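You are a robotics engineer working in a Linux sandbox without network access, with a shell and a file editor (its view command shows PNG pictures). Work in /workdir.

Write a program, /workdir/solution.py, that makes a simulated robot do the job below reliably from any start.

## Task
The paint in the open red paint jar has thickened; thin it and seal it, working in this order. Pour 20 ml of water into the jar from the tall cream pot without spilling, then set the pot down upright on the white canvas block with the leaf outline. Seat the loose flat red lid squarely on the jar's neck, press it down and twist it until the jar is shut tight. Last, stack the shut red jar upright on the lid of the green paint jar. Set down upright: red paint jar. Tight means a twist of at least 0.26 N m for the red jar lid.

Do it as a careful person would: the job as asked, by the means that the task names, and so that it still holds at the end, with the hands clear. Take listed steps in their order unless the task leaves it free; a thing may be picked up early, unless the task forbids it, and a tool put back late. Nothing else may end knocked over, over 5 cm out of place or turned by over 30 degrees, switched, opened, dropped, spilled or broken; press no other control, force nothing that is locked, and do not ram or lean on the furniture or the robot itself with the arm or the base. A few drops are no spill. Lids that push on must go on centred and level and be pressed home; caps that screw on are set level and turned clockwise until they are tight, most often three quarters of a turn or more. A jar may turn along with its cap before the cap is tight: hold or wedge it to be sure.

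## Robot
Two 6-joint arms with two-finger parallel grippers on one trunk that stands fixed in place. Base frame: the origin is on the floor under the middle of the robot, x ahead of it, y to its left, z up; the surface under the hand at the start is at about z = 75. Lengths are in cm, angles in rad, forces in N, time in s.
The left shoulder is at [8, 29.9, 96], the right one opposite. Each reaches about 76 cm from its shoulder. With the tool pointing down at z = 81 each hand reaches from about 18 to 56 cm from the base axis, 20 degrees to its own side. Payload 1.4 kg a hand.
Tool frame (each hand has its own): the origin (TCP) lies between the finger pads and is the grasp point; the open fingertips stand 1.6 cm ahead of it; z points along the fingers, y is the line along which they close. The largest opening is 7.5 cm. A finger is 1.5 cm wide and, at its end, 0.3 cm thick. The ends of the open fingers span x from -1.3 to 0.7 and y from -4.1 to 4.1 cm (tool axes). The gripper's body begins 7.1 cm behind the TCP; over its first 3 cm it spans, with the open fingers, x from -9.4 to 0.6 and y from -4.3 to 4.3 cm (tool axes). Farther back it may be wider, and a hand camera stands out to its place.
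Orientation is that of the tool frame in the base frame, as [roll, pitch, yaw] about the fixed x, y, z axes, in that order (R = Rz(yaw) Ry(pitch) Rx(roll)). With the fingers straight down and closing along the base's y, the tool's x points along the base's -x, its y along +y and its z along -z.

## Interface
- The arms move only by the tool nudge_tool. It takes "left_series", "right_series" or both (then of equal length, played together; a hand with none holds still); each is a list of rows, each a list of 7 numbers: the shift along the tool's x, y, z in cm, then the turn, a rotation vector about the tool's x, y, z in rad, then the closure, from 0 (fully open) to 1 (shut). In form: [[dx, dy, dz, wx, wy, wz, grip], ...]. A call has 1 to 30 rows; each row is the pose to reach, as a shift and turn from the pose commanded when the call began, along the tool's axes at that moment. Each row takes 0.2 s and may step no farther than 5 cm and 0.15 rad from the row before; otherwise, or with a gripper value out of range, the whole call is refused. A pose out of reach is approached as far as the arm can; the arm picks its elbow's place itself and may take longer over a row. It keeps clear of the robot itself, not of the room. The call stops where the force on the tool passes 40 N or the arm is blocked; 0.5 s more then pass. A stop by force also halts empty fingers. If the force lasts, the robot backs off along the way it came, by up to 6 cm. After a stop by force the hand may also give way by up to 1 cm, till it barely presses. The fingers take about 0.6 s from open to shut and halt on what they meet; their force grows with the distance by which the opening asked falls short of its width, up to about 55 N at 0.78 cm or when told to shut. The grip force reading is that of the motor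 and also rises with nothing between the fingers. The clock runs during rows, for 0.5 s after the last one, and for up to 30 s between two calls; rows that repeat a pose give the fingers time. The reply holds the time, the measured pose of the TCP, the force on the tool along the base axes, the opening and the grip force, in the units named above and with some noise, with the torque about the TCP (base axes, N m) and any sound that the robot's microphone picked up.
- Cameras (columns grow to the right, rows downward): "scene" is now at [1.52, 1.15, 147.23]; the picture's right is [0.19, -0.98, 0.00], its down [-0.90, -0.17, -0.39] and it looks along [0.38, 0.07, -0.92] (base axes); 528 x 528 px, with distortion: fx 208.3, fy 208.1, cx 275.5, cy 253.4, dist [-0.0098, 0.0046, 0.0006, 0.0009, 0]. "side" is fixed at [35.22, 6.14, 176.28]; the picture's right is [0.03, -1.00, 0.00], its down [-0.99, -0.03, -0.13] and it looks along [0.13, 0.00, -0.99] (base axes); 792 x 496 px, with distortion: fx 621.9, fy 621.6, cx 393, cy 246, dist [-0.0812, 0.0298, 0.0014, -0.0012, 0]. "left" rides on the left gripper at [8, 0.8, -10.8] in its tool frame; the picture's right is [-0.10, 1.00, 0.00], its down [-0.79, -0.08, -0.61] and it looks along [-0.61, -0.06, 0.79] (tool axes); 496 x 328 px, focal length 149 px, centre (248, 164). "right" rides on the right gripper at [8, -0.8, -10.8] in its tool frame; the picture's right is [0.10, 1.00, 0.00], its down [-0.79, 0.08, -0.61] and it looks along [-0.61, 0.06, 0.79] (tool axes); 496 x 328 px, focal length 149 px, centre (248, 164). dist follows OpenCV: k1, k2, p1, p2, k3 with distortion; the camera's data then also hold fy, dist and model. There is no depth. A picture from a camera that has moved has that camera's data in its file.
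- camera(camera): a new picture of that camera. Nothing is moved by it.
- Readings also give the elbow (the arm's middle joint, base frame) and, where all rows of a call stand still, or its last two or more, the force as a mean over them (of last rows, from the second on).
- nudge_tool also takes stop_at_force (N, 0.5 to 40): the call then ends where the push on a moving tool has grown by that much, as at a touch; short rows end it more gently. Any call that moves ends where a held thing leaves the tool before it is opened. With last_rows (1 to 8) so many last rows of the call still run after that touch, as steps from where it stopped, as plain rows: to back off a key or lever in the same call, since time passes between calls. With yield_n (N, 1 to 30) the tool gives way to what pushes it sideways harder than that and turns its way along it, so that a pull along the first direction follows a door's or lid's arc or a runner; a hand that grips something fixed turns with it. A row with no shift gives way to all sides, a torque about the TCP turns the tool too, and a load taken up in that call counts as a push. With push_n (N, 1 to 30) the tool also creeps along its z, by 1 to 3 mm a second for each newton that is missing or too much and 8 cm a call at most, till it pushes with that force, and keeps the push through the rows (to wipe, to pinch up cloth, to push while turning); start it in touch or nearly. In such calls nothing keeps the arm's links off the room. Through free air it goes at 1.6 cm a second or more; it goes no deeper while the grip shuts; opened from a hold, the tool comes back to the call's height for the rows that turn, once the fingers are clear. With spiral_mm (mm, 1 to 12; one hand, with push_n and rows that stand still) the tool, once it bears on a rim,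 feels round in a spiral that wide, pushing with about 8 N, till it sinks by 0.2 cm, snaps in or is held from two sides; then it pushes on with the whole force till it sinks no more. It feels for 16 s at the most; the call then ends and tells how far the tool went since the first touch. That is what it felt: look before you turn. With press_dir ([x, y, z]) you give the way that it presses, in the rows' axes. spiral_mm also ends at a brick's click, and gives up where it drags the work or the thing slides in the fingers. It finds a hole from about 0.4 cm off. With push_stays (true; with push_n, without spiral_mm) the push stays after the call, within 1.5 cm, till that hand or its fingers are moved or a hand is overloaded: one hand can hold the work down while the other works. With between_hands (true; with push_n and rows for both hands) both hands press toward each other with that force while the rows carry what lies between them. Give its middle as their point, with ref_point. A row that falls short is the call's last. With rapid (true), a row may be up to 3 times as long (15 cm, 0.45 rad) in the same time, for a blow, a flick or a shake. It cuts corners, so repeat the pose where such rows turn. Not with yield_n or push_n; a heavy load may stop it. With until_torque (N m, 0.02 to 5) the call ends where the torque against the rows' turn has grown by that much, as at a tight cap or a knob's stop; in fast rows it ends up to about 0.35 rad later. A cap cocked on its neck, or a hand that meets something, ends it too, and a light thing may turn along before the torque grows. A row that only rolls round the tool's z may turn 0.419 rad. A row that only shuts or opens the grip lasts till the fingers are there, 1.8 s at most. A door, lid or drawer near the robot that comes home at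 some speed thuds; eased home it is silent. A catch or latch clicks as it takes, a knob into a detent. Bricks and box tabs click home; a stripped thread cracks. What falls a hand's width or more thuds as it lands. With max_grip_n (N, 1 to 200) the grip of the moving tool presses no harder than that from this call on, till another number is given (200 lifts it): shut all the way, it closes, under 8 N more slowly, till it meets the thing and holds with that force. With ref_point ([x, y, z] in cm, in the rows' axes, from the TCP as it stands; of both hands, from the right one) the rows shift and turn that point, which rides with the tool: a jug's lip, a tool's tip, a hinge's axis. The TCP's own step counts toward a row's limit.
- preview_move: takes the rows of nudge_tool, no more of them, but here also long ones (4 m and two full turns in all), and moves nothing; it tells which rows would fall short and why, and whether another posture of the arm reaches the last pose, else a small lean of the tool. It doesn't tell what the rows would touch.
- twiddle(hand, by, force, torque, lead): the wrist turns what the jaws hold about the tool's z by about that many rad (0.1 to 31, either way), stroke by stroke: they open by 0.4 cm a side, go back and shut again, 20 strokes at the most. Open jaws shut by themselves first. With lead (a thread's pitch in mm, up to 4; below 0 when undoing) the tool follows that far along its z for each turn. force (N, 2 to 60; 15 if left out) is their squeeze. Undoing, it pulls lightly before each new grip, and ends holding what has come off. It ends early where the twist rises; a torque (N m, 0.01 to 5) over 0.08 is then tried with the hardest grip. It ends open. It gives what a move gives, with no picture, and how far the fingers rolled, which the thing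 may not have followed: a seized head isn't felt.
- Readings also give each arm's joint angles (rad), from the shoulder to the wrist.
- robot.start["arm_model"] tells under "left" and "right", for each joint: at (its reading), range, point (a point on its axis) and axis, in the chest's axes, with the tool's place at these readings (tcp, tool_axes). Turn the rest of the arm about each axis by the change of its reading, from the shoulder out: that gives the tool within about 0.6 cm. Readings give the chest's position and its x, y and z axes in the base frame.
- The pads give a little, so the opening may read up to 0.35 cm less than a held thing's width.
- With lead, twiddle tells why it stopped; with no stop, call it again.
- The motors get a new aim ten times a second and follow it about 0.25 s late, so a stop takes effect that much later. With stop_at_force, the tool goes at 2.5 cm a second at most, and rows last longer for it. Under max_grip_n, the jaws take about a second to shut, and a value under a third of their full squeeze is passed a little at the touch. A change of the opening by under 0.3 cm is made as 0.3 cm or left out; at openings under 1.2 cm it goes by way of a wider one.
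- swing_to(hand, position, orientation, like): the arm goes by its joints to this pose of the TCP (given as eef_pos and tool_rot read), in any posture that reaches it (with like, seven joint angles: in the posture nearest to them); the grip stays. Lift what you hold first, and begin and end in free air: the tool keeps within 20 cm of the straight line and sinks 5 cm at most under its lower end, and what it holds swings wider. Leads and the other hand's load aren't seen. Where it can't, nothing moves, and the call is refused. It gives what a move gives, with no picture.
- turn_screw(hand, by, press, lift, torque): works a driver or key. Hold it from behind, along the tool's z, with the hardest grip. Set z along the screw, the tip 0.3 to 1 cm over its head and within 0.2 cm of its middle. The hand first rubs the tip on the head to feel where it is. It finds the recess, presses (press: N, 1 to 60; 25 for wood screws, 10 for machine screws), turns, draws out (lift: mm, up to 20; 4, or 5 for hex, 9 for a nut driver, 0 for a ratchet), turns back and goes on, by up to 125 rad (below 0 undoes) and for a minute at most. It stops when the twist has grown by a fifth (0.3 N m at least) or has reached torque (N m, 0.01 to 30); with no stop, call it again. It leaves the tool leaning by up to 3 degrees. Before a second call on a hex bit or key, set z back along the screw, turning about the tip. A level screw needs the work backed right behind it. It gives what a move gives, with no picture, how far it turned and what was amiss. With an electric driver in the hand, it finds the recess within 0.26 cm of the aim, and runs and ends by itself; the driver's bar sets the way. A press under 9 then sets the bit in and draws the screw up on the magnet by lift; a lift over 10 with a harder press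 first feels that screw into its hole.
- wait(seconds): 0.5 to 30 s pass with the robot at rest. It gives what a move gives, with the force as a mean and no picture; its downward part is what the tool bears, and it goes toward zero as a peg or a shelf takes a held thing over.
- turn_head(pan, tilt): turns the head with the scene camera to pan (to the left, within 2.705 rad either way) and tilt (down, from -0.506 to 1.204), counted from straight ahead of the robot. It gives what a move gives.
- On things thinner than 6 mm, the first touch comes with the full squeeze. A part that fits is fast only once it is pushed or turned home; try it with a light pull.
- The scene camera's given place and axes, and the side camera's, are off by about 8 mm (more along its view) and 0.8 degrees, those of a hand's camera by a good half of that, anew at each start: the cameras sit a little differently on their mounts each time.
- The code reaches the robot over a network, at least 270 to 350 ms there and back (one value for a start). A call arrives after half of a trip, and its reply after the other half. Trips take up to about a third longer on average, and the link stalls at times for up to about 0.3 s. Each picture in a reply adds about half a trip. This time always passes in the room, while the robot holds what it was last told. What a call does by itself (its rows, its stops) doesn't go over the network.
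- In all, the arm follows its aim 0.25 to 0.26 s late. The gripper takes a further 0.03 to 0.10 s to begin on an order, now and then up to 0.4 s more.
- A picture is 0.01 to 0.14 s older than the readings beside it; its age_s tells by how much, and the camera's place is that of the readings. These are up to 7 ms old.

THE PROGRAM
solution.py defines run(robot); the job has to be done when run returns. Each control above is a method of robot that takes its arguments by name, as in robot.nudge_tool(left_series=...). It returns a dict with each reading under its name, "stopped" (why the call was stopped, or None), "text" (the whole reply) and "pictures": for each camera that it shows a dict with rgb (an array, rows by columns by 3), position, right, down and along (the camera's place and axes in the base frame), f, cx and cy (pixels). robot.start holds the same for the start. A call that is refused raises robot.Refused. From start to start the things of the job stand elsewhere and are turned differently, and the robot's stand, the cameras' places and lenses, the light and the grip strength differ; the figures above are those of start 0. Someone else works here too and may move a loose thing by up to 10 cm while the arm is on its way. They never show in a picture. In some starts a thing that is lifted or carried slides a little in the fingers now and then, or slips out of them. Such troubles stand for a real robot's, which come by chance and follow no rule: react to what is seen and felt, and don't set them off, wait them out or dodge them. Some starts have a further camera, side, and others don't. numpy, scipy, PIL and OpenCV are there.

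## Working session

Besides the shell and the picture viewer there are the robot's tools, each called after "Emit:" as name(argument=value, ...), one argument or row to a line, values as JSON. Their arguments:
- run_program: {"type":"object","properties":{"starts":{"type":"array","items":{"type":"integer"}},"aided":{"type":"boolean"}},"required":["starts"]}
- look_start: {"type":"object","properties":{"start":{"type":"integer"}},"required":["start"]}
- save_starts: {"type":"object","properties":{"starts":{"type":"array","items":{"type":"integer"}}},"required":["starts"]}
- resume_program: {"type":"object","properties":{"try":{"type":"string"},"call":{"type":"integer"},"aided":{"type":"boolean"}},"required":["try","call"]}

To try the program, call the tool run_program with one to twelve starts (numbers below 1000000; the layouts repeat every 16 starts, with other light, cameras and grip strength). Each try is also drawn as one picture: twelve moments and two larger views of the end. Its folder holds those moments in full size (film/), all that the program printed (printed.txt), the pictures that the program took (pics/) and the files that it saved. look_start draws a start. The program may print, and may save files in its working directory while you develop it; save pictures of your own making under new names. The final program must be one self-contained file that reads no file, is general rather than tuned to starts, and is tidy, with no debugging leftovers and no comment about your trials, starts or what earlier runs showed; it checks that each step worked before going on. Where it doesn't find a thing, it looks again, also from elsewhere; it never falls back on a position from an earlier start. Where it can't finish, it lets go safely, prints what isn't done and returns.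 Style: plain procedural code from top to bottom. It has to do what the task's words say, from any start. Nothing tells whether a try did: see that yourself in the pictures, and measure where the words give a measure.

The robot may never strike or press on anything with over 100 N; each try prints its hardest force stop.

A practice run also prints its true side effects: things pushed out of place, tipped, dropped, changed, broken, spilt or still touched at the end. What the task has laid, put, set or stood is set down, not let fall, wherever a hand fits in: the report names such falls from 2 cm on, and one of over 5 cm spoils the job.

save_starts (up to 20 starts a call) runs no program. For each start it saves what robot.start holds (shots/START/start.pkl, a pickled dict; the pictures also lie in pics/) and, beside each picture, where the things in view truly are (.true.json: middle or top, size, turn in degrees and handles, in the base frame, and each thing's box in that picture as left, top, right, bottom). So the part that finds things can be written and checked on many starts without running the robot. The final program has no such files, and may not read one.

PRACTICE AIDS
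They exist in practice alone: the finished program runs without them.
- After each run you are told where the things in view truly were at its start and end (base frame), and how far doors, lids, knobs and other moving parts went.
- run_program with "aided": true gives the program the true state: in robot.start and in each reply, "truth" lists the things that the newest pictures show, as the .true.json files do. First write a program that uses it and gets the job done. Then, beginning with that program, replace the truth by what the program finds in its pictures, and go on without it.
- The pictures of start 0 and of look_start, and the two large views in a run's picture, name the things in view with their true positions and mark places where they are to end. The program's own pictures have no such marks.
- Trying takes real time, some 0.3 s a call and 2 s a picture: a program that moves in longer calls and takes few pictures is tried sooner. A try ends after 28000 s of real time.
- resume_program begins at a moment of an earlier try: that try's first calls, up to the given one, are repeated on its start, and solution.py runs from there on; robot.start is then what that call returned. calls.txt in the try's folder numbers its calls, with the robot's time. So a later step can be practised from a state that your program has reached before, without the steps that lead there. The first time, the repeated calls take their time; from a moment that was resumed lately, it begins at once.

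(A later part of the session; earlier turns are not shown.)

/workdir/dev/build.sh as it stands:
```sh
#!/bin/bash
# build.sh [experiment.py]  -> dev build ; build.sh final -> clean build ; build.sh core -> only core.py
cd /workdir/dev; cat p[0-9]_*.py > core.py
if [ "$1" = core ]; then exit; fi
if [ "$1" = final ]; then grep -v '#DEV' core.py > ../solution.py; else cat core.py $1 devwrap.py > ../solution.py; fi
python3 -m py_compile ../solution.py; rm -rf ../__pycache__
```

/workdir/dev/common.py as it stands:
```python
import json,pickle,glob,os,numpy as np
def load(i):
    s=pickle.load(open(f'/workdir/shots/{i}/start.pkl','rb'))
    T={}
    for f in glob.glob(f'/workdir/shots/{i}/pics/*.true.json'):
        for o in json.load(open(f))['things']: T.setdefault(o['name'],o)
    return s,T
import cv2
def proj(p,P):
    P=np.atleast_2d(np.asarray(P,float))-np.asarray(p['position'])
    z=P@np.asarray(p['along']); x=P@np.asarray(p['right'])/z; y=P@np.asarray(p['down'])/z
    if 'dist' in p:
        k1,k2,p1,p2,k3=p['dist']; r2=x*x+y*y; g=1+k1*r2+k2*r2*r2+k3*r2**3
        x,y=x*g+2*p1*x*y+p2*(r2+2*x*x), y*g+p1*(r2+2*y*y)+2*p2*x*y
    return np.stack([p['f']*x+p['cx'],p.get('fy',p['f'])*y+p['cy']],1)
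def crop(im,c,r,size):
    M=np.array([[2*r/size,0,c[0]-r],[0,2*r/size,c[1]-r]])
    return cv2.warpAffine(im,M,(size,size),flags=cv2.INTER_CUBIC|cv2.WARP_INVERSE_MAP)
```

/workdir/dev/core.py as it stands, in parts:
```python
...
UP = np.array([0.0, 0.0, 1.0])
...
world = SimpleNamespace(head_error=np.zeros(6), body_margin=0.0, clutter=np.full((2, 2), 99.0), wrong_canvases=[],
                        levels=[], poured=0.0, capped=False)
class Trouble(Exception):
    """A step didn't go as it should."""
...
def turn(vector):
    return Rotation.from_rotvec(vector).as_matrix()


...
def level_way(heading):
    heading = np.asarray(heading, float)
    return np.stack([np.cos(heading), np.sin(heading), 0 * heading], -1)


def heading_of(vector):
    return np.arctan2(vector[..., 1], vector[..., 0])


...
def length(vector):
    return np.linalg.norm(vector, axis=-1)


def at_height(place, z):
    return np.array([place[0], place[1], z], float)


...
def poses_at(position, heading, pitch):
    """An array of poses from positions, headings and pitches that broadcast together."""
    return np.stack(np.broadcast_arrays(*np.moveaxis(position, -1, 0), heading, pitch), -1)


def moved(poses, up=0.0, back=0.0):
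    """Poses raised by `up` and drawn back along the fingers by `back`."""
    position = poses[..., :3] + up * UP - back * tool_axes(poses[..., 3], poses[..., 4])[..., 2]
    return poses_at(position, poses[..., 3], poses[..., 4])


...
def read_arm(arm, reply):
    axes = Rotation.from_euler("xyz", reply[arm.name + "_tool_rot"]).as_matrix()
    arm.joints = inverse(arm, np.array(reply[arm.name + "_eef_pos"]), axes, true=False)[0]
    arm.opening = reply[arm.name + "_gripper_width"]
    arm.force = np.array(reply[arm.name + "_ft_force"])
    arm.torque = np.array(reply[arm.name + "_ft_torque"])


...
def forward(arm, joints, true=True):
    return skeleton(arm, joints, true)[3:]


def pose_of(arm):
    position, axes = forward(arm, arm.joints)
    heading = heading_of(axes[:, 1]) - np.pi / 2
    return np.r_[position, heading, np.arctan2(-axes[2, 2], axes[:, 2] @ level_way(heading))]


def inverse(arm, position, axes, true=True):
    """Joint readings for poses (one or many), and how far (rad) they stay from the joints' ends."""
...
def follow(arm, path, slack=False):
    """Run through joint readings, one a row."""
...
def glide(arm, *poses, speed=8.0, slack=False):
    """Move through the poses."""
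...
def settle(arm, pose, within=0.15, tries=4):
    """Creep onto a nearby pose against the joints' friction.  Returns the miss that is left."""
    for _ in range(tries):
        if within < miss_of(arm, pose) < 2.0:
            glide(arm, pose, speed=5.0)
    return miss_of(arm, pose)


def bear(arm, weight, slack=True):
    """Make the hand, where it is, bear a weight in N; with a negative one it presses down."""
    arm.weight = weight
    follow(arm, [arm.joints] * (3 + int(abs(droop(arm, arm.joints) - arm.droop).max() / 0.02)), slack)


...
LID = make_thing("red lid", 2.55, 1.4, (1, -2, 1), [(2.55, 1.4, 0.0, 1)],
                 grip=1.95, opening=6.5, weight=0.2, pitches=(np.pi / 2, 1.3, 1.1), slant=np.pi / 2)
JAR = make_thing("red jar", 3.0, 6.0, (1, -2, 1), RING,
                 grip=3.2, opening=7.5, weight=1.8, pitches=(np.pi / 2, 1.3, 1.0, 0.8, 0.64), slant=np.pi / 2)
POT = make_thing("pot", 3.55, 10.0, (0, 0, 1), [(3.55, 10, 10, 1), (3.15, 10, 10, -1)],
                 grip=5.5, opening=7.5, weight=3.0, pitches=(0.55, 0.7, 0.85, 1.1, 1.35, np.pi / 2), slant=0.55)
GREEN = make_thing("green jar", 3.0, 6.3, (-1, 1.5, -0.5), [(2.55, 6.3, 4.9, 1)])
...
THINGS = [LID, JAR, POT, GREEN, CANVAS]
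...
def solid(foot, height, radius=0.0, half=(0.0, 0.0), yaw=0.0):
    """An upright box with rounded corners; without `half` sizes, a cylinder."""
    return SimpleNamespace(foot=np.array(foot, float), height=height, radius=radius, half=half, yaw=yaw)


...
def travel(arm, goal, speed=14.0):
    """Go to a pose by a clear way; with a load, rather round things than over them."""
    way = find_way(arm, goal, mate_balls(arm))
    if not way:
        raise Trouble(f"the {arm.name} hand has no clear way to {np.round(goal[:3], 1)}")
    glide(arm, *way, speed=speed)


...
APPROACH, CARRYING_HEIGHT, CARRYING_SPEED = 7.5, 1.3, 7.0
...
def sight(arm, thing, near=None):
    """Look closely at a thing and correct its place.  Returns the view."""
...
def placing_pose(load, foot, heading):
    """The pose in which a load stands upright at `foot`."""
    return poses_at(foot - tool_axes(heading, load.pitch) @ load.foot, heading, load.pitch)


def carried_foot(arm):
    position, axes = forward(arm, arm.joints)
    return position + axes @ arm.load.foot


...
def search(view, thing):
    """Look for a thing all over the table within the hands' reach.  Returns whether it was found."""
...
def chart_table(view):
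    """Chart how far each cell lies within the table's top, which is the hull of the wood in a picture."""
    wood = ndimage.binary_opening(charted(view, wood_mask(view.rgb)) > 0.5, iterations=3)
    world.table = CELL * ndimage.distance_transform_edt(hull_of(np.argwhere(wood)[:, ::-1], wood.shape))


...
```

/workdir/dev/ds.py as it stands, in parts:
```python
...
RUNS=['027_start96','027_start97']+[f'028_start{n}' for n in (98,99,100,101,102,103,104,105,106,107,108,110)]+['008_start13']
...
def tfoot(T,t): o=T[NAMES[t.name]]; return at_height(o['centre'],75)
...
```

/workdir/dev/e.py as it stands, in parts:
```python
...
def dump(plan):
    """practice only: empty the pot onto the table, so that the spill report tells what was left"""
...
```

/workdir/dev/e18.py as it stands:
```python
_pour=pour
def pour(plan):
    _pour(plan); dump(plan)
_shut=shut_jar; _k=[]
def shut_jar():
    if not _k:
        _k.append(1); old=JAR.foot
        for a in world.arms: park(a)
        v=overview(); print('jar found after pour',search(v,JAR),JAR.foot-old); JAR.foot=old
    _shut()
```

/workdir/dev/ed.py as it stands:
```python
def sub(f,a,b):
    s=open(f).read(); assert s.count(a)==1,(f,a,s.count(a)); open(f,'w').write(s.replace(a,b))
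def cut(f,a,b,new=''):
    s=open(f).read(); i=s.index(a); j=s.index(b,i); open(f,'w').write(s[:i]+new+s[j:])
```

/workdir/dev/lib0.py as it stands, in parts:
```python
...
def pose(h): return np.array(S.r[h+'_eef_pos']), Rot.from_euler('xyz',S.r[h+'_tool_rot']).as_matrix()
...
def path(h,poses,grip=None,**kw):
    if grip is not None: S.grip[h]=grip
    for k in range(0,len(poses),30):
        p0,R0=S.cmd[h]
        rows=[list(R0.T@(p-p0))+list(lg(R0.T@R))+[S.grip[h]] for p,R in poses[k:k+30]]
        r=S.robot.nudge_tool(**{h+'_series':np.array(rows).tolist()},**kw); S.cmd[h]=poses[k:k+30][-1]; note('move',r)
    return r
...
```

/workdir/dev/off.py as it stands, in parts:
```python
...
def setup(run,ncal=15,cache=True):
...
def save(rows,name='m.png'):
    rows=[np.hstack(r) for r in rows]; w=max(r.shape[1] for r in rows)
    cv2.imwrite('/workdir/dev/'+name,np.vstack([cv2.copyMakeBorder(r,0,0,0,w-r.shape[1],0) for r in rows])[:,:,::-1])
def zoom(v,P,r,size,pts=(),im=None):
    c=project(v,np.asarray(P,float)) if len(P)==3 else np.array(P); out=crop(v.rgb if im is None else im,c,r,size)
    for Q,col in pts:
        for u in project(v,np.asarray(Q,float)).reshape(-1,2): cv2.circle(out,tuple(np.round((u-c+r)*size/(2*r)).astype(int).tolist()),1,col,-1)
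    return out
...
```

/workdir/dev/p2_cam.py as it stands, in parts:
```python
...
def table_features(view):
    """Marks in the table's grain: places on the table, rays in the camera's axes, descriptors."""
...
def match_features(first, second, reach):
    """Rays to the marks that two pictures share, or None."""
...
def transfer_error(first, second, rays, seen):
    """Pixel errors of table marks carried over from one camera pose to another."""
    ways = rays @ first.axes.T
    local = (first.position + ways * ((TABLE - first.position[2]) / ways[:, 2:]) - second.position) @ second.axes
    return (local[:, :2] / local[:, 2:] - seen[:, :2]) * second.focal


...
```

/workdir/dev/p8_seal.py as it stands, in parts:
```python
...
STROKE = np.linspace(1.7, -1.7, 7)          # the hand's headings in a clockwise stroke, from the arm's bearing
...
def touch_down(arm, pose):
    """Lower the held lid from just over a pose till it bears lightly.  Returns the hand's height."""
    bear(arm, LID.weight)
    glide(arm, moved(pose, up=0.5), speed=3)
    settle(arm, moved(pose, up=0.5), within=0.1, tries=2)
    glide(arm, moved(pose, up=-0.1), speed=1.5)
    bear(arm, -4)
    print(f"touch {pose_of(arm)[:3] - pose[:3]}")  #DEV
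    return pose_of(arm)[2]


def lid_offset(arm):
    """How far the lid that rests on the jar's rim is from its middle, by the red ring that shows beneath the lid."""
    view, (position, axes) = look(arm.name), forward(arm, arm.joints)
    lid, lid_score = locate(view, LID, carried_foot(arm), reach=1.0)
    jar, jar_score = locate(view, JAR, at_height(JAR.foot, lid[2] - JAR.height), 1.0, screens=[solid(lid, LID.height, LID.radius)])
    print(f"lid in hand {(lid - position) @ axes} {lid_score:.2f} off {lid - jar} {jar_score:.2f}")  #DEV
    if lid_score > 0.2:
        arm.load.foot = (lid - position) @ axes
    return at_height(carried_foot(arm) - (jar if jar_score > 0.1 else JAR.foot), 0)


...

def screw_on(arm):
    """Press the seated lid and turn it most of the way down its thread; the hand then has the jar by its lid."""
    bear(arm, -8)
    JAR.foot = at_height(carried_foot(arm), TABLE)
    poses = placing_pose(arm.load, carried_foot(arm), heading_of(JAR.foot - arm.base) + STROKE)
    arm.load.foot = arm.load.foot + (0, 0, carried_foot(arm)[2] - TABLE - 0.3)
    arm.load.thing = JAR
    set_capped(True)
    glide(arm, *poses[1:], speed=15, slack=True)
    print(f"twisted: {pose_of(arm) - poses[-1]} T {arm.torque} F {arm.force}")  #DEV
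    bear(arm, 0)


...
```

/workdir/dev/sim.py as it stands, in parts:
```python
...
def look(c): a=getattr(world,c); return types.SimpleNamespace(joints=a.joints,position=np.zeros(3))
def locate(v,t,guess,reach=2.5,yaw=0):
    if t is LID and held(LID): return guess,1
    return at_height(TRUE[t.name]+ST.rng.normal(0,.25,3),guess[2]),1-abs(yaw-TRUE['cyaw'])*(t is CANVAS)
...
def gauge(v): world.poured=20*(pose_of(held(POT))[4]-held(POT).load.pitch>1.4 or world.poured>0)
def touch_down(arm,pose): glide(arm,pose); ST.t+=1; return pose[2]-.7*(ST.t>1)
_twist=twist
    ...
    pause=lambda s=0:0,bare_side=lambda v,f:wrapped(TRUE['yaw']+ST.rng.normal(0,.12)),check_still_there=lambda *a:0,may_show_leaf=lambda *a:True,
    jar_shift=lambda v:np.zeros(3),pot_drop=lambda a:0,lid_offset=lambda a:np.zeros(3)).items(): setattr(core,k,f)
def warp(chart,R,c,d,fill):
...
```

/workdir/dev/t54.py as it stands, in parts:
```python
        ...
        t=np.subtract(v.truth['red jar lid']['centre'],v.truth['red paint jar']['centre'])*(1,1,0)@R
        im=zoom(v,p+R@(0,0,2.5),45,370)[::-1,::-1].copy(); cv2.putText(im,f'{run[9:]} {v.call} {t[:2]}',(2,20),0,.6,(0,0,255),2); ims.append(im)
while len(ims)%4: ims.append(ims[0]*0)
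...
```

```bash
cd /workdir/dev; python3 - <<'E'
from ed import *
cut('p8_seal.py','def lid_offset(','def screw_on(','''def find_mouth(arm):
    """Where the jar's mouth is, from the red ring that shows beside the lid while that rests on the rim."""
    lid = solid(carried_foot(arm), LID.height, LID.radius)
    guess = at_height(JAR.foot, lid.foot[2] - JAR.height)
    foot, score = locate(look(arm.name), JAR, guess, reach=0.4, screens=[lid])
    print(f"mouth {foot - guess} off {lid.foot - foot} {score:.2f}")  #DEV
    return (foot if score > 0.1 else guess) + JAR.height * UP


def seat_lid(arm):
    """Rest the held lid beside the middle of the jar's rim, then set it down round the middle till it sinks over the neck."""
    heading = heading_of(JAR.foot - arm.base) + STROKE[0]
    for _ in range(5):
        view = sight(arm, JAR, poses_at(JAR.foot, heading, np.pi / 2))
        position, axes = forward(arm, view.joints)
        foot, score = locate(view, LID, position + axes @ arm.load.foot, reach=1.0)
        print(f"lid in hand {arm.load.foot} {(foot - position) @ axes} {score:.2f}")  #DEV
        if score > 0.2:
            arm.load.foot = (foot - position) @ axes
        beside = placing_pose(arm.load, JAR.foot + JAR.height * UP + 1.1 * level_way(heading), heading)
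        travel(arm, moved(beside, up=2), CARRYING_SPEED)
        if abs(touch_down(arm, beside)[2] - JAR.foot[2] - JAR.height) < 0.9:
            mouth, drift = find_mouth(arm), np.zeros(3)
            for n in range(8):
                wanted = mouth + 0.07 * np.sqrt(n) * level_way(2.4 * n)
                miss = touch_down(arm, placing_pose(arm.load, wanted - drift, heading)) - wanted
                if miss[2] < -0.4:
                    return
                drift += 0.4 * at_height(miss, 0)
        bear(arm, LID.weight)
        glide(arm, moved(pose_of(arm), up=2), speed=3)
    raise Trouble("the lid doesn't go down over the neck")


''')
sub('p8_seal.py',"till it bears lightly.  Returns the hand's height.","till it bears lightly.  Returns where its foot then is.")
sub('p8_seal.py',"    return pose_of(arm)[2]\n","    return carried_foot(arm)\n")
sub('sim.py',"lid_offset=lambda a:np.zeros(3)","find_mouth=carried_foot")
sub('sim.py',"return pose[2]-.7*(ST.t>1)","return carried_foot(arm)-.7*(ST.t>1)*UP")
sub('sim.py',"find_mouth=carried_foot","find_mouth=lambda a:JAR.foot+6*UP")
E
cat > e19.py <<'E'
_td=touch_down
def touch_down(arm,pose):
    r=_td(arm,pose); T=world.robot.truth; print('true off',np.subtract(T['red jar lid']['centre'],T['red paint jar']['centre'])); return r
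def screw_on(arm): raise SystemExit
_run=run
def experiment(robot):
    try: _run(robot)
    except SystemExit: pass
E
(echo "REPLAY=('042_start110',179)"; cat x0.py e18.py e19.py) > e.py; ./build.sh e.py
```

```text
(no output)
```

Emit:
resume_program(
  try="042_start110",
  call=179,
  aided=true,
)

```text
start 110: the program ran to its end; ended at 553 s after 99 calls; force stops 0; side effects: spilled 27 ml or g; jar red/cap is still touched; something was spilt; picture: runs/043_start110/film.png
truly, at the start (base frame, cm): brush pot middle [32.0, 7.7, 80.0], turned 104.0 degrees; red paint jar middle [43.8, 24.2, 78.0], turned -60.0 degrees; leaf canvas block middle [41.8, -18.3, 75.8], turned -36.0 degrees; green paint jar middle [53.0, 11.0, 78.0], turned -45.0 degrees; juice cup middle [63.6, -21.0, 79.9], turned 180.0 degrees; red jar lid middle [32.0, 19.0, 75.7], turned -180.0 degrees; water bottle middle [73.2, -30.6, 89.4], turned 158.0 degrees; green jar lid middle [53.0, 11.0, 80.6], turned -45.0 degrees; green bottle cap middle [73.2, -30.6, 103.3], turned 158.0 degrees; bottle side tripod leg middle [72.2, -48.8, 76.3], turned to -0.0 degrees (shut 0.0, open 72.0); camera swivel middle [75.1, -52.0, 92.4], turned to -0.0 degrees (shut -90.0, open 90.0); stick camera middle [75.1, -52.1, 83.7], turned 158.0 degrees; camera head middle [75.1, -52.0, 94.7], turned to -0.0 degrees (shut -30.0, open 30.0); yellow jar lid middle [63.0, 9.8, 80.6], turned -36.0 degrees; yellow paint jar middle [63.0, 9.8, 78.0], turned -36.0 degrees; pink rinse cup middle [81.9, -41.0, 80.0], turned -180.0 degrees
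truly, at the end (base frame, cm): brush pot middle [42.3, -18.2, 81.6], turned 52.0 degrees; red paint jar middle [41.3, 3.1, 78.0], turned 137.0 degrees; leaf canvas block middle [41.8, -18.3, 75.8], turned -36.0 degrees; green paint jar middle [53.0, 11.0, 78.0], turned -45.0 degrees; red jar lid middle [41.4, 3.1, 81.0], turned -100.0 degrees; green jar lid middle [53.0, 11.0, 80.6], turned -45.0 degrees; yellow jar lid middle [63.0, 9.8, 80.6], turned -36.0 degrees; yellow paint jar middle [63.0, 9.8, 78.0], turned -36.0 degrees; juice cup middle [63.6, -21.0, 79.9], turned 180.0 degrees; flower canvas block middle [79.0, 23.0, 75.8], turned -87.0 degrees
truly, parts that move: bottle side tripod leg turns from 0 (shut) to 72 (open) degrees: -0 at the start, -0 to -0 on the way, -0 at the end; camera swivel turns from -90 (shut) to 90 (open) degrees: -0 at the start, -0 to -0 on the way, -0 at the end; camera head turns from -30 (shut) to 30 (open) degrees: -0 at the start, -0 to -0 on the way, -0 at the end
#179 sight red jar [41.76  2.   75.  ] moved [-0.04 -0.26  0.  ] score 0.35
#179 lid in hand [-0.29 -0.    1.82] [-0.19 -0.06  1.82] 0.74
#184 touch [-0.05 -0.02  0.04]
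#184 true off [0.5 0.9 3.7]
#185 mouth [0.14 0.14 0.  ] off [0.38 0.79 6.  ] 0.23
#189 touch [ 0.04  0.09 -0.06]
#189 true off [0.1 0.1 3.7]
#195 touch [-0.11  0.02 -0.01]
#195 true off [0.  0.1 3.7]
#201 touch [ 0.01 -0.01  0.01]
#201 true off [0.3 0.  3.7]
#205 touch [-0.09  0.08 -0.03]
#205 true off [0.1 0.1 3.6]
#210 touch [-0.05  0.09 -0.01]
#210 true off [0.  0.  3.7]
#214 touch [-0.07  0.05  0.01]
#214 true off [ 0.3 -0.1  3.7]
#220 touch [-0.1  -0.09 -0.05]
#220 true off [0.1 0.1 3.7]
#226 touch [-0.12 -0.01 -0.01]
#226 true off [ 0.1 -0.1  3.7]
#231 sight red jar [41.8   2.32 75.  ] moved [0.04 0.32 0.  ] score 0.33
#231 lid in hand [-0.19 -0.06  1.82] [-0.17 -0.07  1.82] 0.72
#237 touch [ 0.02  0.07 -0.01]
#237 true off [0.7 1.2 3.7]
#238 mouth [ 0.   -0.08  0.  ] off [0.57 1.09 6.  ] 0.25
#242 touch [-0.1  -0.13 -0.01]
#242 true off [0.  0.1 3.6]
#248 touch [0.07 0.09 0.01]
#248 true off [0.1 0.2 3.7]
#252 touch [-0.03 -0.07 -0.01]
#252 true off [0.1 0.  3.7]
#258 touch [0.03 0.09 0.02]
#258 true off [0.2 0.1 3.7]
#262 touch [-0.01  0.03  0.04]
#262 true off [0.  0.  3.7]
#266 touch [-0.03 -0.04  0.05]
#266 true off [ 0.3 -0.1  3.7]
#272 touch [-0.07 -0.15  0.02]
#272 true off [0.1 0.1 3.7]
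#278 touch [-0.2   0.15 -0.66]
#278 true off [0.1 0.  3. ]
#278 cpu 21
```

```bash
cd /workdir/dev; (echo "REPLAY=('042_start101',161)"; cat x0.py e18.py e19.py) > e.py; ./build.sh e.py
```

```text
(no output)
```

Emit:
resume_program(
  try="042_start101",
  call=161,
  aided=true,
)

```text
start 101: the program ran to its end; ended at 405 s after 24 calls; force stops 0; side effects: spilled 32 ml or g; jar red/cap is still touched; something was spilt; picture: runs/044_start101/film.png
truly, at the start (base frame, cm): brush pot middle [43.2, -9.7, 80.0], turned 160.0 degrees; red paint jar middle [46.5, 13.8, 78.0], turned -79.0 degrees; leaf canvas block middle [49.4, -25.4, 75.8], turned -2.0 degrees; green paint jar middle [67.8, -3.0, 78.0], turned -45.0 degrees; red jar lid middle [46.8, 5.0, 75.7], turned 180.0 degrees
truly, at the end (base frame, cm): brush pot middle [49.3, -25.4, 81.6], turned 138.0 degrees; red paint jar middle [37.8, 4.6, 78.0], turned 132.0 degrees; leaf canvas block middle [49.4, -25.4, 75.8], turned -2.0 degrees; green paint jar middle [67.8, -3.0, 78.0], turned -45.0 degrees; red jar lid middle [37.8, 4.6, 81.0], turned 179.0 degrees; green jar lid middle [67.8, -3.0, 80.6], turned -45.0 degrees; yellow jar lid middle [77.8, -4.2, 80.6], turned -36.0 degrees; yellow paint jar middle [77.8, -4.2, 78.0], turned -36.0 degrees; juice cup middle [68.6, -26.0, 79.9], turned 180.0 degrees
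truly, parts that move: bottle side tripod leg turns from 0 (shut) to 72 (open) degrees: -0 at the start, -0 to -0 on the way, -0 at the end; camera swivel turns from -90 (shut) to 90 (open) degrees: -0 at the start, -0 to -0 on the way, -0 at the end; camera head turns from -30 (shut) to 30 (open) degrees: -0 at the start, -0 to -0 on the way, -0 at the end
#161 sight red jar [37.86  4.18 75.  ] moved [-0.12 -0.38  0.  ] score 0.74
#161 lid in hand [-0.06 -0.    1.99] [ 0.14 -0.02  1.99] 0.83
#168 touch [-0.06  0.16 -0.13]
#168 true off [0.3 0.9 3.7]
#169 mouth [0.26 0.24 0.  ] off [0.25 0.87 6.  ] 0.33
#173 touch [-0.   -0.01  0.01]
#173 true off [0.2 0.3 3.7]
#179 touch [ 0.04  0.07 -0.01]
#179 true off [0.1 0.3 3.7]
#185 touch [-0.12  0.22 -0.68]
#185 true off [0. 0. 3.]
#185 cpu 23
```

```bash
cd /workdir/dev; python3 - <<'E'
from ed import *
sub('p8_seal.py','''    bear(arm, LID.weight)
    glide(arm, moved(pose, up=0.5), speed=3)
    settle(arm, moved(pose, up=0.5), within=0.1, tries=2)
''','''    bear(arm, LID.weight)
    glide(arm, np.r_[pose_of(arm)[:2], pose[2] + 0.5, pose[3:]], moved(pose, up=0.5), speed=3)
    settle(arm, moved(pose, up=0.5), within=0.1, tries=2)
''')
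E
cat > e19.py <<'E'
_td=touch_down; _c=[0]
def off(tag,arm):
    T=world.robot.truth; print(tag,np.subtract(T['red jar lid']['centre'],T['red paint jar']['centre']),T['red paint jar']['centre'],T['red jar lid']['tilt'],T['red paint jar']['tilt'],carried_foot(arm),'Fz',arm.force[2])
def wobble(arm,amp):
    p,R=forward(arm,arm.joints); f=carried_foot(arm)
    Q=[turn(amp*min(1,k/2,(14-k)/2)*level_way(k*np.pi/4))@R for k in range(1,15)]
    follow(arm,[inverse(arm,f-q@arm.load.foot,q)[0] for q in Q])
def touch_down(arm,pose):
    r=_td(arm,pose); off('4N',arm); _c[0]+=1
    if _c[0]>1 and r[2]>80.6:
        wobble(arm,AMP); off('wob',arm)
    return carried_foot(arm)
def screw_on(arm): raise SystemExit
_run=run
def experiment(robot):
    try: _run(robot)
    except SystemExit: pass
E
(echo "REPLAY=('042_start110',179);AMP=.06"; cat x0.py e18.py e19.py) > e.py; ./build.sh e.py
```

```text
(no output)
```

Emit:
resume_program(
  try="042_start110",
  call=179,
  aided=true,
)

```text
start 110: the program ran to its end; ended at 423 s after 12 calls; force stops 0; side effects: spilled 27 ml or g; jar red/cap is still touched; something was spilt; picture: runs/045_start110/film.png
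truly, at the start (base frame, cm): brush pot middle [32.0, 7.7, 80.0], turned 104.0 degrees; red paint jar middle [43.8, 24.2, 78.0], turned -60.0 degrees; leaf canvas block middle [41.8, -18.3, 75.8], turned -36.0 degrees; green paint jar middle [53.0, 11.0, 78.0], turned -45.0 degrees; juice cup middle [63.6, -21.0, 79.9], turned 180.0 degrees; red jar lid middle [32.0, 19.0, 75.7], turned -180.0 degrees; water bottle middle [73.2, -30.6, 89.4], turned 158.0 degrees; green jar lid middle [53.0, 11.0, 80.6], turned -45.0 degrees; green bottle cap middle [73.2, -30.6, 103.3], turned 158.0 degrees; bottle side tripod leg middle [72.2, -48.8, 76.3], turned to -0.0 degrees (shut 0.0, open 72.0); camera swivel middle [75.1, -52.0, 92.4], turned to -0.0 degrees (shut -90.0, open 90.0); stick camera middle [75.1, -52.1, 83.7], turned 158.0 degrees; camera head middle [75.1, -52.0, 94.7], turned to -0.0 degrees (shut -30.0, open 30.0); yellow jar lid middle [63.0, 9.8, 80.6], turned -36.0 degrees; yellow paint jar middle [63.0, 9.8, 78.0], turned -36.0 degrees; pink rinse cup middle [81.9, -41.0, 80.0], turned -180.0 degrees
truly, at the end (base frame, cm): brush pot middle [42.3, -18.2, 81.6], turned 52.0 degrees; red paint jar middle [41.4, 3.1, 78.0], turned 136.0 degrees; leaf canvas block middle [41.8, -18.3, 75.8], turned -36.0 degrees; green paint jar middle [53.0, 11.0, 78.0], turned -45.0 degrees; red jar lid middle [41.5, 3.1, 81.0], turned -100.0 degrees; green jar lid middle [53.0, 11.0, 80.6], turned -45.0 degrees; yellow jar lid middle [63.0, 9.8, 80.6], turned -36.0 degrees; yellow paint jar middle [63.0, 9.8, 78.0], turned -36.0 degrees; juice cup middle [63.6, -21.0, 79.9], turned 180.0 degrees; flower canvas block middle [79.0, 23.0, 75.8], turned -87.0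 degrees
truly, parts that move: bottle side tripod leg turns from 0 (shut) to 72 (open) degrees: -0 at the start, -0 to -0 on the way, -0 at the end; camera swivel turns from -90 (shut) to 90 (open) degrees: -0 at the start, -0 to -0 on the way, -0 at the end; camera head turns from -30 (shut) to 30 (open) degrees: -0 at the start, -0 to -0 on the way, -0 at the end
#179 sight red jar [41.76  2.   75.  ] moved [-0.04 -0.26  0.  ] score 0.35
#179 lid in hand [-0.29 -0.    1.82] [-0.19 -0.06  1.82] 0.74
#186 touch [-0.01 -0.01  0.06]
#186 4N [0.5 1.  3.7] [41.6, 2.8, 78.0] 0 0 [42.32  2.94 81.06] Fz 3.5
#187 mouth [0.1  0.08 0.  ] off [0.46 0.86 6.  ] 0.38
#191 touch [-0.18  0.2  -0.71]
#191 4N [0.1 0.  3. ] [41.4, 3.1, 78.0] 1 1 [41.67  2.3  80.35] Fz 4.4
#191 cpu 21
```

```bash
cd /workdir/dev; cat >> e19.py <<'E'
_fm=find_mouth
def find_mouth(arm): return _fm(arm)+BIAS
E
(echo "REPLAY=('042_start110',179);AMP=.06;BIAS=np.array([.25,-.2,0])"; cat x0.py e18.py e19.py) > e.py; ./build.sh e.py
```

```text
(no output)
```

Emit:
resume_program(
  try="042_start110",
  call=179,
  aided=true,
)

```text
start 110: the program ran to its end; ended at 546 s after 79 calls; force stops 0; side effects: spilled 27 ml or g; jar red/cap is still touched; something was spilt; picture: runs/046_start110/film.png
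truly, at the start (base frame, cm): brush pot middle [32.0, 7.7, 80.0], turned 104.0 degrees; red paint jar middle [43.8, 24.2, 78.0], turned -60.0 degrees; leaf canvas block middle [41.8, -18.3, 75.8], turned -36.0 degrees; green paint jar middle [53.0, 11.0, 78.0], turned -45.0 degrees; juice cup middle [63.6, -21.0, 79.9], turned 180.0 degrees; red jar lid middle [32.0, 19.0, 75.7], turned -180.0 degrees; water bottle middle [73.2, -30.6, 89.4], turned 158.0 degrees; green jar lid middle [53.0, 11.0, 80.6], turned -45.0 degrees; green bottle cap middle [73.2, -30.6, 103.3], turned 158.0 degrees; bottle side tripod leg middle [72.2, -48.8, 76.3], turned to -0.0 degrees (shut 0.0, open 72.0); camera swivel middle [75.1, -52.0, 92.4], turned to -0.0 degrees (shut -90.0, open 90.0); stick camera middle [75.1, -52.1, 83.7], turned 158.0 degrees; camera head middle [75.1, -52.0, 94.7], turned to -0.0 degrees (shut -30.0, open 30.0); yellow jar lid middle [63.0, 9.8, 80.6], turned -36.0 degrees; yellow paint jar middle [63.0, 9.8, 78.0], turned -36.0 degrees; pink rinse cup middle [81.9, -41.0, 80.0], turned -180.0 degrees
truly, at the end (base frame, cm): brush pot middle [42.3, -18.2, 81.6], turned 52.0 degrees; red paint jar middle [41.3, 3.1, 78.1], turned 136.0 degrees; leaf canvas block middle [41.8, -18.3, 75.8], turned -36.0 degrees; green paint jar middle [53.0, 11.0, 78.0], turned -45.0 degrees; red jar lid middle [41.3, 3.0, 81.0], turned -97.0 degrees; green jar lid middle [53.0, 11.0, 80.6], turned -45.0 degrees; yellow jar lid middle [63.0, 9.8, 80.6], turned -36.0 degrees; yellow paint jar middle [63.0, 9.8, 78.0], turned -36.0 degrees; juice cup middle [63.6, -21.0, 79.9], turned 180.0 degrees; flower canvas block middle [79.0, 23.0, 75.8], turned -87.0 degrees
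truly, parts that move: bottle side tripod leg turns from 0 (shut) to 72 (open) degrees: -0 at the start, -0 to -0 on the way, -0 at the end; camera swivel turns from -90 (shut) to 90 (open) degrees: -0 at the start, -0 to -0 on the way, -0 at the end; camera head turns from -30 (shut) to 30 (open) degrees: -0 at the start, -0 to -0 on the way, -0 at the end
#179 sight red jar [41.76  2.   75.  ] moved [-0.04 -0.26  0.  ] score 0.35
#179 lid in hand [-0.29 -0.    1.82] [-0.19 -0.06  1.82] 0.74
#186 touch [-0.08 -0.09 -0.  ]
#186 4N [0.5 0.9 3.7] [41.6, 2.8, 78.0] 1 0 [42.25  2.85 81.  ] Fz 6.2
#187 mouth [0.08 0.06 0.  ] off [0.41 0.79 6.  ] 0.38
#193 touch [0.08 0.02 0.04]
#193 4N [ 0.3 -0.1  3.7] [41.6, 2.8, 78.0] 1 0 [42.17  1.88 81.04] Fz 7.0
#194 wob [0.4 0.  3.7] [41.6, 2.8, 78.0] 0 0 [42.16  1.98 81.01] Fz 5.4
#200 touch [ 0.06 -0.04  0.03]
#200 4N [ 0.3 -0.1  3.7] [41.6, 2.8, 78.0] 0 0 [42.07  1.82 81.04] Fz 5.7
#201 wob [ 0.3 -0.1  3.7] [41.6, 2.8, 78.0] 0 0 [42.02  1.81 81.03] Fz 4.4
#207 touch [-0.05  0.15  0.05]
#207 4N [ 0.2 -0.1  3.7] [41.6, 2.8, 78.0] 0 0 [42.03  1.91 81.05] Fz 5.4
#208 wob [ 0.2 -0.1  3.7] [41.6, 2.8, 78.0] 1 0 [41.94  1.86 81.04] Fz 3.8
#212 touch [ 0.01 -0.07  0.03]
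#212 4N [ 0.4 -0.2  3.7] [41.6, 2.8, 78.0] 0 0 [42.23  1.84 81.03] Fz 6.9
#213 wob [ 0.4 -0.2  3.7] [41.6, 2.8, 78.0] 0 0 [42.14  1.76 81.04] Fz 3.5
#219 touch [0.21 0.03 0.04]
#219 4N [ 0.4 -0.2  3.7] [41.6, 2.8, 78.0] 0 0 [42.23  1.89 81.04] Fz 7.8
#220 wob [ 0.4 -0.1  3.7] [41.6, 2.8, 78.0] 0 0 [42.13  1.84 81.05] Fz 4.6
#224 touch [ 0.09 -0.02  0.04]
#224 4N [ 0.5 -0.2  3.7] [41.6, 2.8, 78.0] 0 0 [42.29  1.78 81.04] Fz 6.7
#225 wob [ 0.5 -0.1  3.7] [41.6, 2.8, 78.0] 0 0 [42.25  1.79 81.04] Fz 3.5
#231 touch [ 0.   -0.09  0.04]
#231 4N [0.3 0.1 3.7] [41.6, 2.8, 78.0] 0 0 [42.03  1.95 81.04] Fz 6.7
#232 wob [0.3 0.1 3.7] [41.6, 2.8, 78.0] 0 0 [42.01  1.94 81.04] Fz 4.8
#238 touch [-0.05 -0.03  0.05]
#238 4N [ 0.2 -0.2  3.7] [41.6, 2.8, 78.0] 0 0 [41.94  1.73 81.05] Fz 5.2
#239 wob [ 0.2 -0.1  3.7] [41.6, 2.8, 78.0] 1 0 [41.87  1.76 81.04] Fz 3.8
#244 sight red jar [41.88  2.24 75.  ] moved [0.12 0.24 0.  ] score 0.81
#244 lid in hand [-0.19 -0.06  1.82] [-0.33 -0.07  1.82] 0.73
#249 touch [-0.18 -0.02  0.02]
#249 4N [0.5 1.2 3.7] [41.6, 2.8, 78.0] 0 0 [42.25  3.17 81.02] Fz 7.3
#250 wob [0.6 1.1 3.7] [41.6, 2.8, 78.0] 0 0 [42.29  3.1  81.  ] Fz 5.4
#251 mouth [-0.08 -0.12  0.  ] off [0.49 0.98 6.  ] 0.40
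#257 touch [-0.13 -0.01  0.01]
#257 4N [0.1 0.  3.7] [41.6, 2.8, 78.0] 0 0 [41.92  1.91 81.01] Fz 6.0
#258 wob [ 0.  -0.1  3. ] [41.3, 3.1, 78.0] 2 1 [41.46  2.2  80.36] Fz 3.1
#258 cpu 22
```

```bash
cd /workdir/dev; ./build.sh core; cat ds.py; cat > t56.py <<'E'
from off import *
import sys
ims=[]
for run,k in (('042_start107',50),('042_start107',60),('042_start98',147),('042_start101',143),('042_start110',150),('042_start103',145)):
    D,V,T=setup(run); v=[v for v in V if v.call>=k and v.camera=='scene'][0]
    c=v.truth['red paint jar']['centre']
    im=zoom(v,c,30,370).copy(); cv2.putText(im,f'{run[9:]} {v.call}',(2,20),0,.6,(0,0,255),2); ims.append(im)
D,V,T=setup('042_start107'); v=[v for v in V if v.call==58][0]; ims.append(cv2.resize(v.rgb[::-1,::-1],(740,370)))
save([ims[:4],ims[4:]])
E
python3 t56.py
```

```text
from off import *
RUNS=['027_start96','027_start97']+[f'028_start{n}' for n in (98,99,100,101,102,103,104,105,106,107,108,110)]+['008_start13']
NAMES=dict(zip([t.name for t in THINGS],('red jar lid','red paint jar','brush pot','green paint jar','leaf canvas block')))
def tfoot(T,t): o=T[NAMES[t.name]]; return at_height(o['centre'],75)
if __name__=='__main__':
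    ims=[]
    for r in RUNS:
        D,V,T=setup(r)
        if r[-3:] in('t96','t97','108','105'):
            v=V[0]; g=plane_grid((10,-62),(80,50),.2,76); ims.append(cv2.remap(v.rgb,project(v,g).astype(np.float32),None,cv2.INTER_CUBIC)[::-1,::-1])
    save([ims[:2],ims[2:]])
calibration: 100 pairs of pictures agree within 0.53 px
```

View /workdir/dev/m.png

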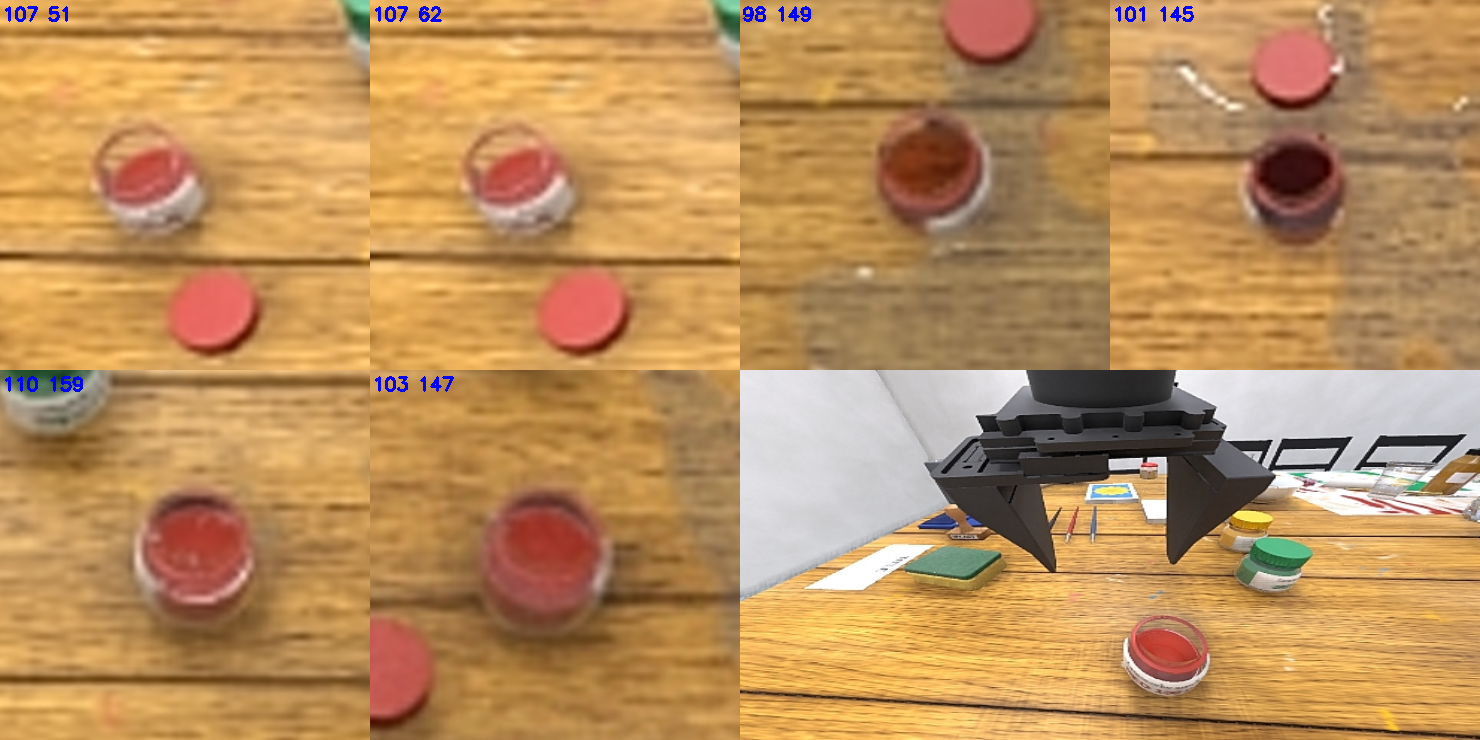

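```bash
cd /workdir/dev; cat > mkset.py <<'E'
# cache of scene views with arm states and truth: cache/scenes.pkl
from off import *
import ds,glob
f='cache/scenes.pkl'; S=pickle.load(open(f,'rb')) if os.path.exists(f) else {}
runs=ds.RUNS[:-1]+[r for r in sorted(os.listdir('../runs')) if r>='034' and os.path.exists(f'../runs/{r}/log.pkl') and r[:3] not in('039','041','043','044','045','046')]
for r in runs:
    if r in S: continue
    try: D,V,T=setup(r)
    except Exception as e: print(r,e); continue
    S[r]=[]
    for v in [v for v in V if v.camera=='scene'][(r>='034'):][:4 if r!='042_start107' and r>='034' else 1]:
        for a in world.arms: read_arm(a,D['log'][v.call-2]['reply'])
        S[r].append(pickle.dumps((v,world.arms)))
pickle.dump(S,open(f,'wb')); print(len(S),sum(map(len,S.values())))
E
python3 mkset.py; cat > t57.py <<'E'
from off import *
import ds
S=pickle.load(open('cache/scenes.pkl','rb'))
for r in S:
    for b in S[r]:
        v,world.arms=pickle.loads(b); world.left,world.right=world.arms
        for t in THINGS: t.foot=None
        chart_table(v); search(v,LID); search(v,GREEN); ok=search(v,JAR)
        ref=np.mean([t.foot-ds.tfoot(v.truth,t) for t in (LID,GREEN) if t.foot is not None],0)
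        e=(JAR.foot-ds.tfoot(v.truth,JAR)-ref)[:2] if ok else None
        print(r[:3],r[9:],v.call,'%.1f'%length(e) if ok else 'MISS',getattr(world,'dbg',''),end=' | ')
E
python3 t57.py
```

```text
39 64
027 96 5 0.4  | 027 97 4 0.4  | 028 98 4 0.2  | 028 99 4 0.3  | 028 100 4 0.2  | 028 101 4 0.5  | 028 102 5 0.9  | 028 103 4 0.7  | 028 104 4 0.3  | 028 105 4 1.2  | 028 106 4 0.3  | 028 107 5 0.8  | 028 108 4 0.2  | 028 110 5 0.3  | 034 103 50 0.5  | 034 103 185 MISS  | 034 103 318 MISS  | 035 103 50 0.5  | 036 100 50 0.1  | 036 100 145 0.4  | 036 100 199 0.4  | 036 100 243 0.4  | 036 101 50 0.6  | 036 101 57 0.9  | 036 101 59 0.4  | 036 101 92 0.7  | 036 96 51 0.4  | 036 96 308 4.2  | 036 96 310 MISS  | 036 96 312 4.1  | 036 98 50 0.3  | 036 98 57 0.3  | 036 98 64 0.4  | 036 98 66 0.2  | 037 96 51 0.4  | 038 100 50 0.5  | 038 101 50 0.6  | 038 96 52 0.5  | 038 96 337 MISS  | 038 97 50 0.3  | 038 97 120 MISS  | 038 97 122 73.0  | 038 97 124 73.1  | 038 98 50 0.2  | 038 99 50 0.3  | 040 102 51 1.0  | 040 104 50 0.3  | 040 105 51 1.2  | 040 106 50 0.1  | 040 106 118 0.1  | 040 108 50 0.4  | 040 97 50 0.3  | 042 101 50 0.5  | 042 101 145 0.8  | 042 103 50 0.7  | 042 103 147 0.1  | 042 105 51 0.7  | 042 105 149 0.2  | 042 107 51 1.0  | 042 110 51 0.7  | 042 110 159 0.4  | 042 110 456 0.3  | 042 98 50 0.3  | 042 98 149 MISS  | 
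```

```bash
cd /workdir/dev; cat > t58.py <<'E'
from off import *
import ds
D,V,T=setup('042_start107')
print('head',world.head_error); [print(a.name,a.offsets,a.sag,a.mount[0]-a.read_mount[0]) for a in world.arms]
for k in (3,4,5,51):
  for v in [v for v in V if v.call==k]:
    chart_table(v)
    for t in THINGS: t.foot=None
    for t in THINGS: search(v,t); print(k,t.name,t.foot-ds.tfoot(v.truth,t))
    print(v.given[0],v.position,v.axes[:,2])
v=[v for v in V if v.call==58][0]
for t in (JAR,GREEN): f,s=locate(v,t,ds.tfoot(v.truth,t),5); print(t.name,f-ds.tfoot(v.truth,t),s)
for v in V[1:15]:
    o=[]
    for t in (LID,GREEN,POT):
        f,s=locate(v,t,ds.tfoot(v.truth,t),4)
        if s>.5: o+=[t.name,(f-ds.tfoot(v.truth,t))[:2]]
    print(v.camera,*o)
E
python3 t58.py; grep -n "head\|pan" ../runs/042_start107/calls.txt | head -3
```

```text
head [-0.25 -1.1  -1.4  -0.    0.01  0.  ]
left [ 0.01  0.   -0.   -0.03 -0.01 -0.03] 0.038437697969198235 [0.32 0.08 0.09]
right [-0.01  0.01  0.    0.01  0.03 -0.05] 0.02874904641092204 [-0.03 -0.04 -0.25]
5 red lid [0.48 2.7  0.  ]
5 red jar [1.27 2.97 0.  ]
5 pot [0.18 0.92 0.  ]
5 green jar [0.93 1.66 0.  ]
5 leaf canvas [-0.33  0.33  0.  ]
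[  2.92  -0.01 148.39] [  3.09   0.24 150.16] [ 0.54 -0.01 -0.84]
51 red lid [0.48 2.68 0.  ]
51 red jar [1.27 2.97 0.  ]
51 pot [0.18 0.92 0.  ]
51 green jar [0.93 1.64 0.  ]
51 leaf canvas [-0.33  0.33  0.  ]
[  2.92  -0.01 148.39] [  3.09   0.24 150.16] [ 0.54 -0.01 -0.84]
red jar [ 0.74 -0.4   0.  ] 0.63807167814047
green jar [ 0.44 -0.4   0.  ] 0.8302052962782268
left red lid [ 0.82 -0.28]
left
left red lid [ 0.84 -0.36] pot [ 0.42 -0.48]
left
left red lid [ 0.86 -0.36] green jar [ 0.7 -0.7] pot [ 0.56 -0.58]
left pot [ 0.54 -0.3 ]
left pot [ 0.46 -0.52]
right red lid [ 0.42 -1.16] pot [ 0.06 -1.02]
right red lid [0.48 0.36] pot [ 0.24 -0.46]
right red lid [ 0.72 -0.22] green jar [ 0.6 -0.6] pot [ 0.4  -0.48]
right red lid [1.16 0.2 ] green jar [ 1.18 -0.66] pot [ 0.56 -0.5 ]
right green jar [ 1.22 -0.42] pot [ 0.68 -0.36]
right green jar [ 1.1 -0.6] pot [ 0.58 -0.7 ]
right pot [ 0.38 -0.4 ]
4:4 9.0 s turn_head
50:50 108.1 s turn_head
61:61 135.9 s turn_head
```

```bash
cd /workdir/dev; python3 - <<'E'
import pickle,glob
seen={}
for f in sorted(glob.glob('../shots/*/start.pkl'))+sorted(glob.glob('../runs/04[02]*/log.pkl'))+sorted(glob.glob('../runs/038*/log.pkl')):
    S=pickle.load(open(f,'rb')); S=S.get('start',S)
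    print(f.split('/')[2],*[f"{n[0]}:{p['f']:.0f}/{p.get('fy',0):.0f} {p.get('model')} {p.get('dist',[0])[:2]} {p['rgb'].shape[:2]}" for n,p in S['pictures'].items() if n in('scene','left')])
E
```

```text
0 s:208/208 radial [-0.0098  0.0046] (528, 528) l:149/0 None [0] (328, 496)
1 s:284/284 radial [-0.0098  0.0046] (528, 528) l:149/0 None [0] (328, 496)
10 s:265/265 radial [-0.0098  0.0046] (528, 528) l:149/0 None [0] (328, 496)
11 s:265/265 radial [-0.0098  0.0046] (528, 528) l:149/0 None [0] (328, 496)
12 s:262/262 radial [-0.0098  0.0046] (528, 528) l:149/0 None [0] (328, 496)
13 s:265/264 radial [-0.0098  0.0046] (528, 528) l:149/0 None [0] (328, 496)
14 s:250/250 radial [-0.0098  0.0046] (528, 528) l:149/0 None [0] (328, 496)
15 s:220/220 radial [-0.0098  0.0046] (528, 528) l:149/0 None [0] (328, 496)
16 s:244/244 radial [-0.0098  0.0046] (528, 528) l:149/0 None [0] (328, 496)
17 s:212/212 radial [-0.0098  0.0046] (528, 528) l:149/0 None [0] (328, 496)
18 s:210/210 radial [-0.0098  0.0046] (528, 528) l:149/0 None [0] (328, 496)
19 s:209/209 radial [-0.0098  0.0046] (528, 528) l:149/0 None [0] (328, 496)
2 s:230/230 radial [-0.0098  0.0046] (528, 528) l:149/0 None [0] (328, 496)
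3 s:235/235 radial [-0.0098  0.0046] (528, 528) l:149/0 None [0] (328, 496)
4 s:226/226 radial [-0.0098  0.0046] (528, 528) l:149/0 None [0] (328, 496)
5 s:240/240 radial [-0.0098  0.0046] (528, 528) l:149/0 None [0] (328, 496)
6 s:208/208 radial [-0.0098  0.0046] (528, 528) l:149/0 None [0] (328, 496)
7 s:221/220 radial [-0.0098  0.0046] (528, 528) l:149/0 None [0] (328, 496)
8 s:271/270 radial [-0.0098  0.0046] (528, 528) l:149/0 None [0] (328, 496)
9 s:222/222 radial [-0.0098  0.0046] (528, 528) l:149/0 None [0] (328, 496)
040_start102 s:269/269 radial [-0.0098  0.0046] (528, 528) l:149/0 None [0] (328, 496)
040_start104 s:210/210 radial [-0.0098  0.0046] (528, 528) l:149/0 None [0] (328, 496)
040_start105 s:230/230 radial [-0.0098  0.0046] (528, 528) l:149/0 None [0] (328, 496)
040_start106 s:251/251 radial [-0.0098  0.0046] (528, 528) l:149/0 None [0] (328, 496)
040_start108 s:230/230 radial [-0.0098  0.0046] (528, 528) l:149/0 None [0] (328, 496)
040_start97 s:222/222 radial [-0.0098  0.0046] (528, 528) l:149/0 None [0] (328, 496)
042_start101 s:219/219 radial [-0.0098  0.0046] (528, 528) l:149/0 None [0] (328, 496)
042_start103 s:279/278 radial [-0.0098  0.0046] (528, 528) l:149/0 None [0] (328, 496)
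042_start105 s:230/230 radial [-0.0098  0.0046] (528, 528) l:149/0 None [0] (328, 496)
042_start107 s:207/207 radial [-0.0098  0.0046] (528, 528) l:149/0 None [0] (328, 496)
042_start110 s:264/264 radial [-0.0098  0.0046] (528, 528) l:149/0 None [0] (328, 496)
042_start98 s:241/241 radial [-0.0098  0.0046] (528, 528) l:149/0 None [0] (328, 496)
038_start100 s:257/257 radial [-0.0098  0.0046] (528, 528) l:149/0 None [0] (328, 496)
038_start101 s:219/219 radial [-0.0098  0.0046] (528, 528) l:149/0 None [0] (328, 496)
038_start96 s:265/265 radial [-0.0098  0.0046] (528, 528) l:149/0 None [0] (328, 496)
038_start97 s:222/222 radial [-0.0098  0.0046] (528, 528) l:149/0 None [0] (328, 496)
038_start98 s:241/241 radial [-0.0098  0.0046] (528, 528) l:149/0 None [0] (328, 496)
038_start99 s:244/244 radial [-0.0098  0.0046] (528, 528) l:149/0 None [0] (328, 496)
```

```bash
cd /workdir/dev; cat > t59.py <<'E'
from off import *
import ds
D,V,T=setup('042_start107')
F=[table_features(v) for v in V[:15]]
im=V[0].rgb.copy()
for j in range(1,15):
    p=match_features(F[0],F[j],2.0); p9=match_features(F[0],F[j],9.0)
    print(j,V[j].camera,len(p[0]) if p else 0, np.median(length(transfer_error(V[0],V[j],*p))) if p else '', len(p9[0]) if p9 else 0, np.median(length(transfer_error(V[0],V[j],*p9))) if p9 else '')
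print(len(F[0][0]))
save([[im]])
E
python3 t59.py
```

```text
1 left 0  0 
2 left 29 2.088357781020509 0 
3 left 20 4.36516857382673 0 
4 left 23 2.845173211847828 0 
5 left 0  0 
6 left 21 6.715934369194656 0 
7 left 18 2.9516570444438095 0 
8 right 15 2.701110521897075 0 
9 right 0  0 
10 right 45 3.498022387644941 19 5.304458731778775
11 right 0  0 
12 right 28 2.850855291046002 0 
13 right 0  0 
14 right 16 3.745419541183387 0 
1507
```

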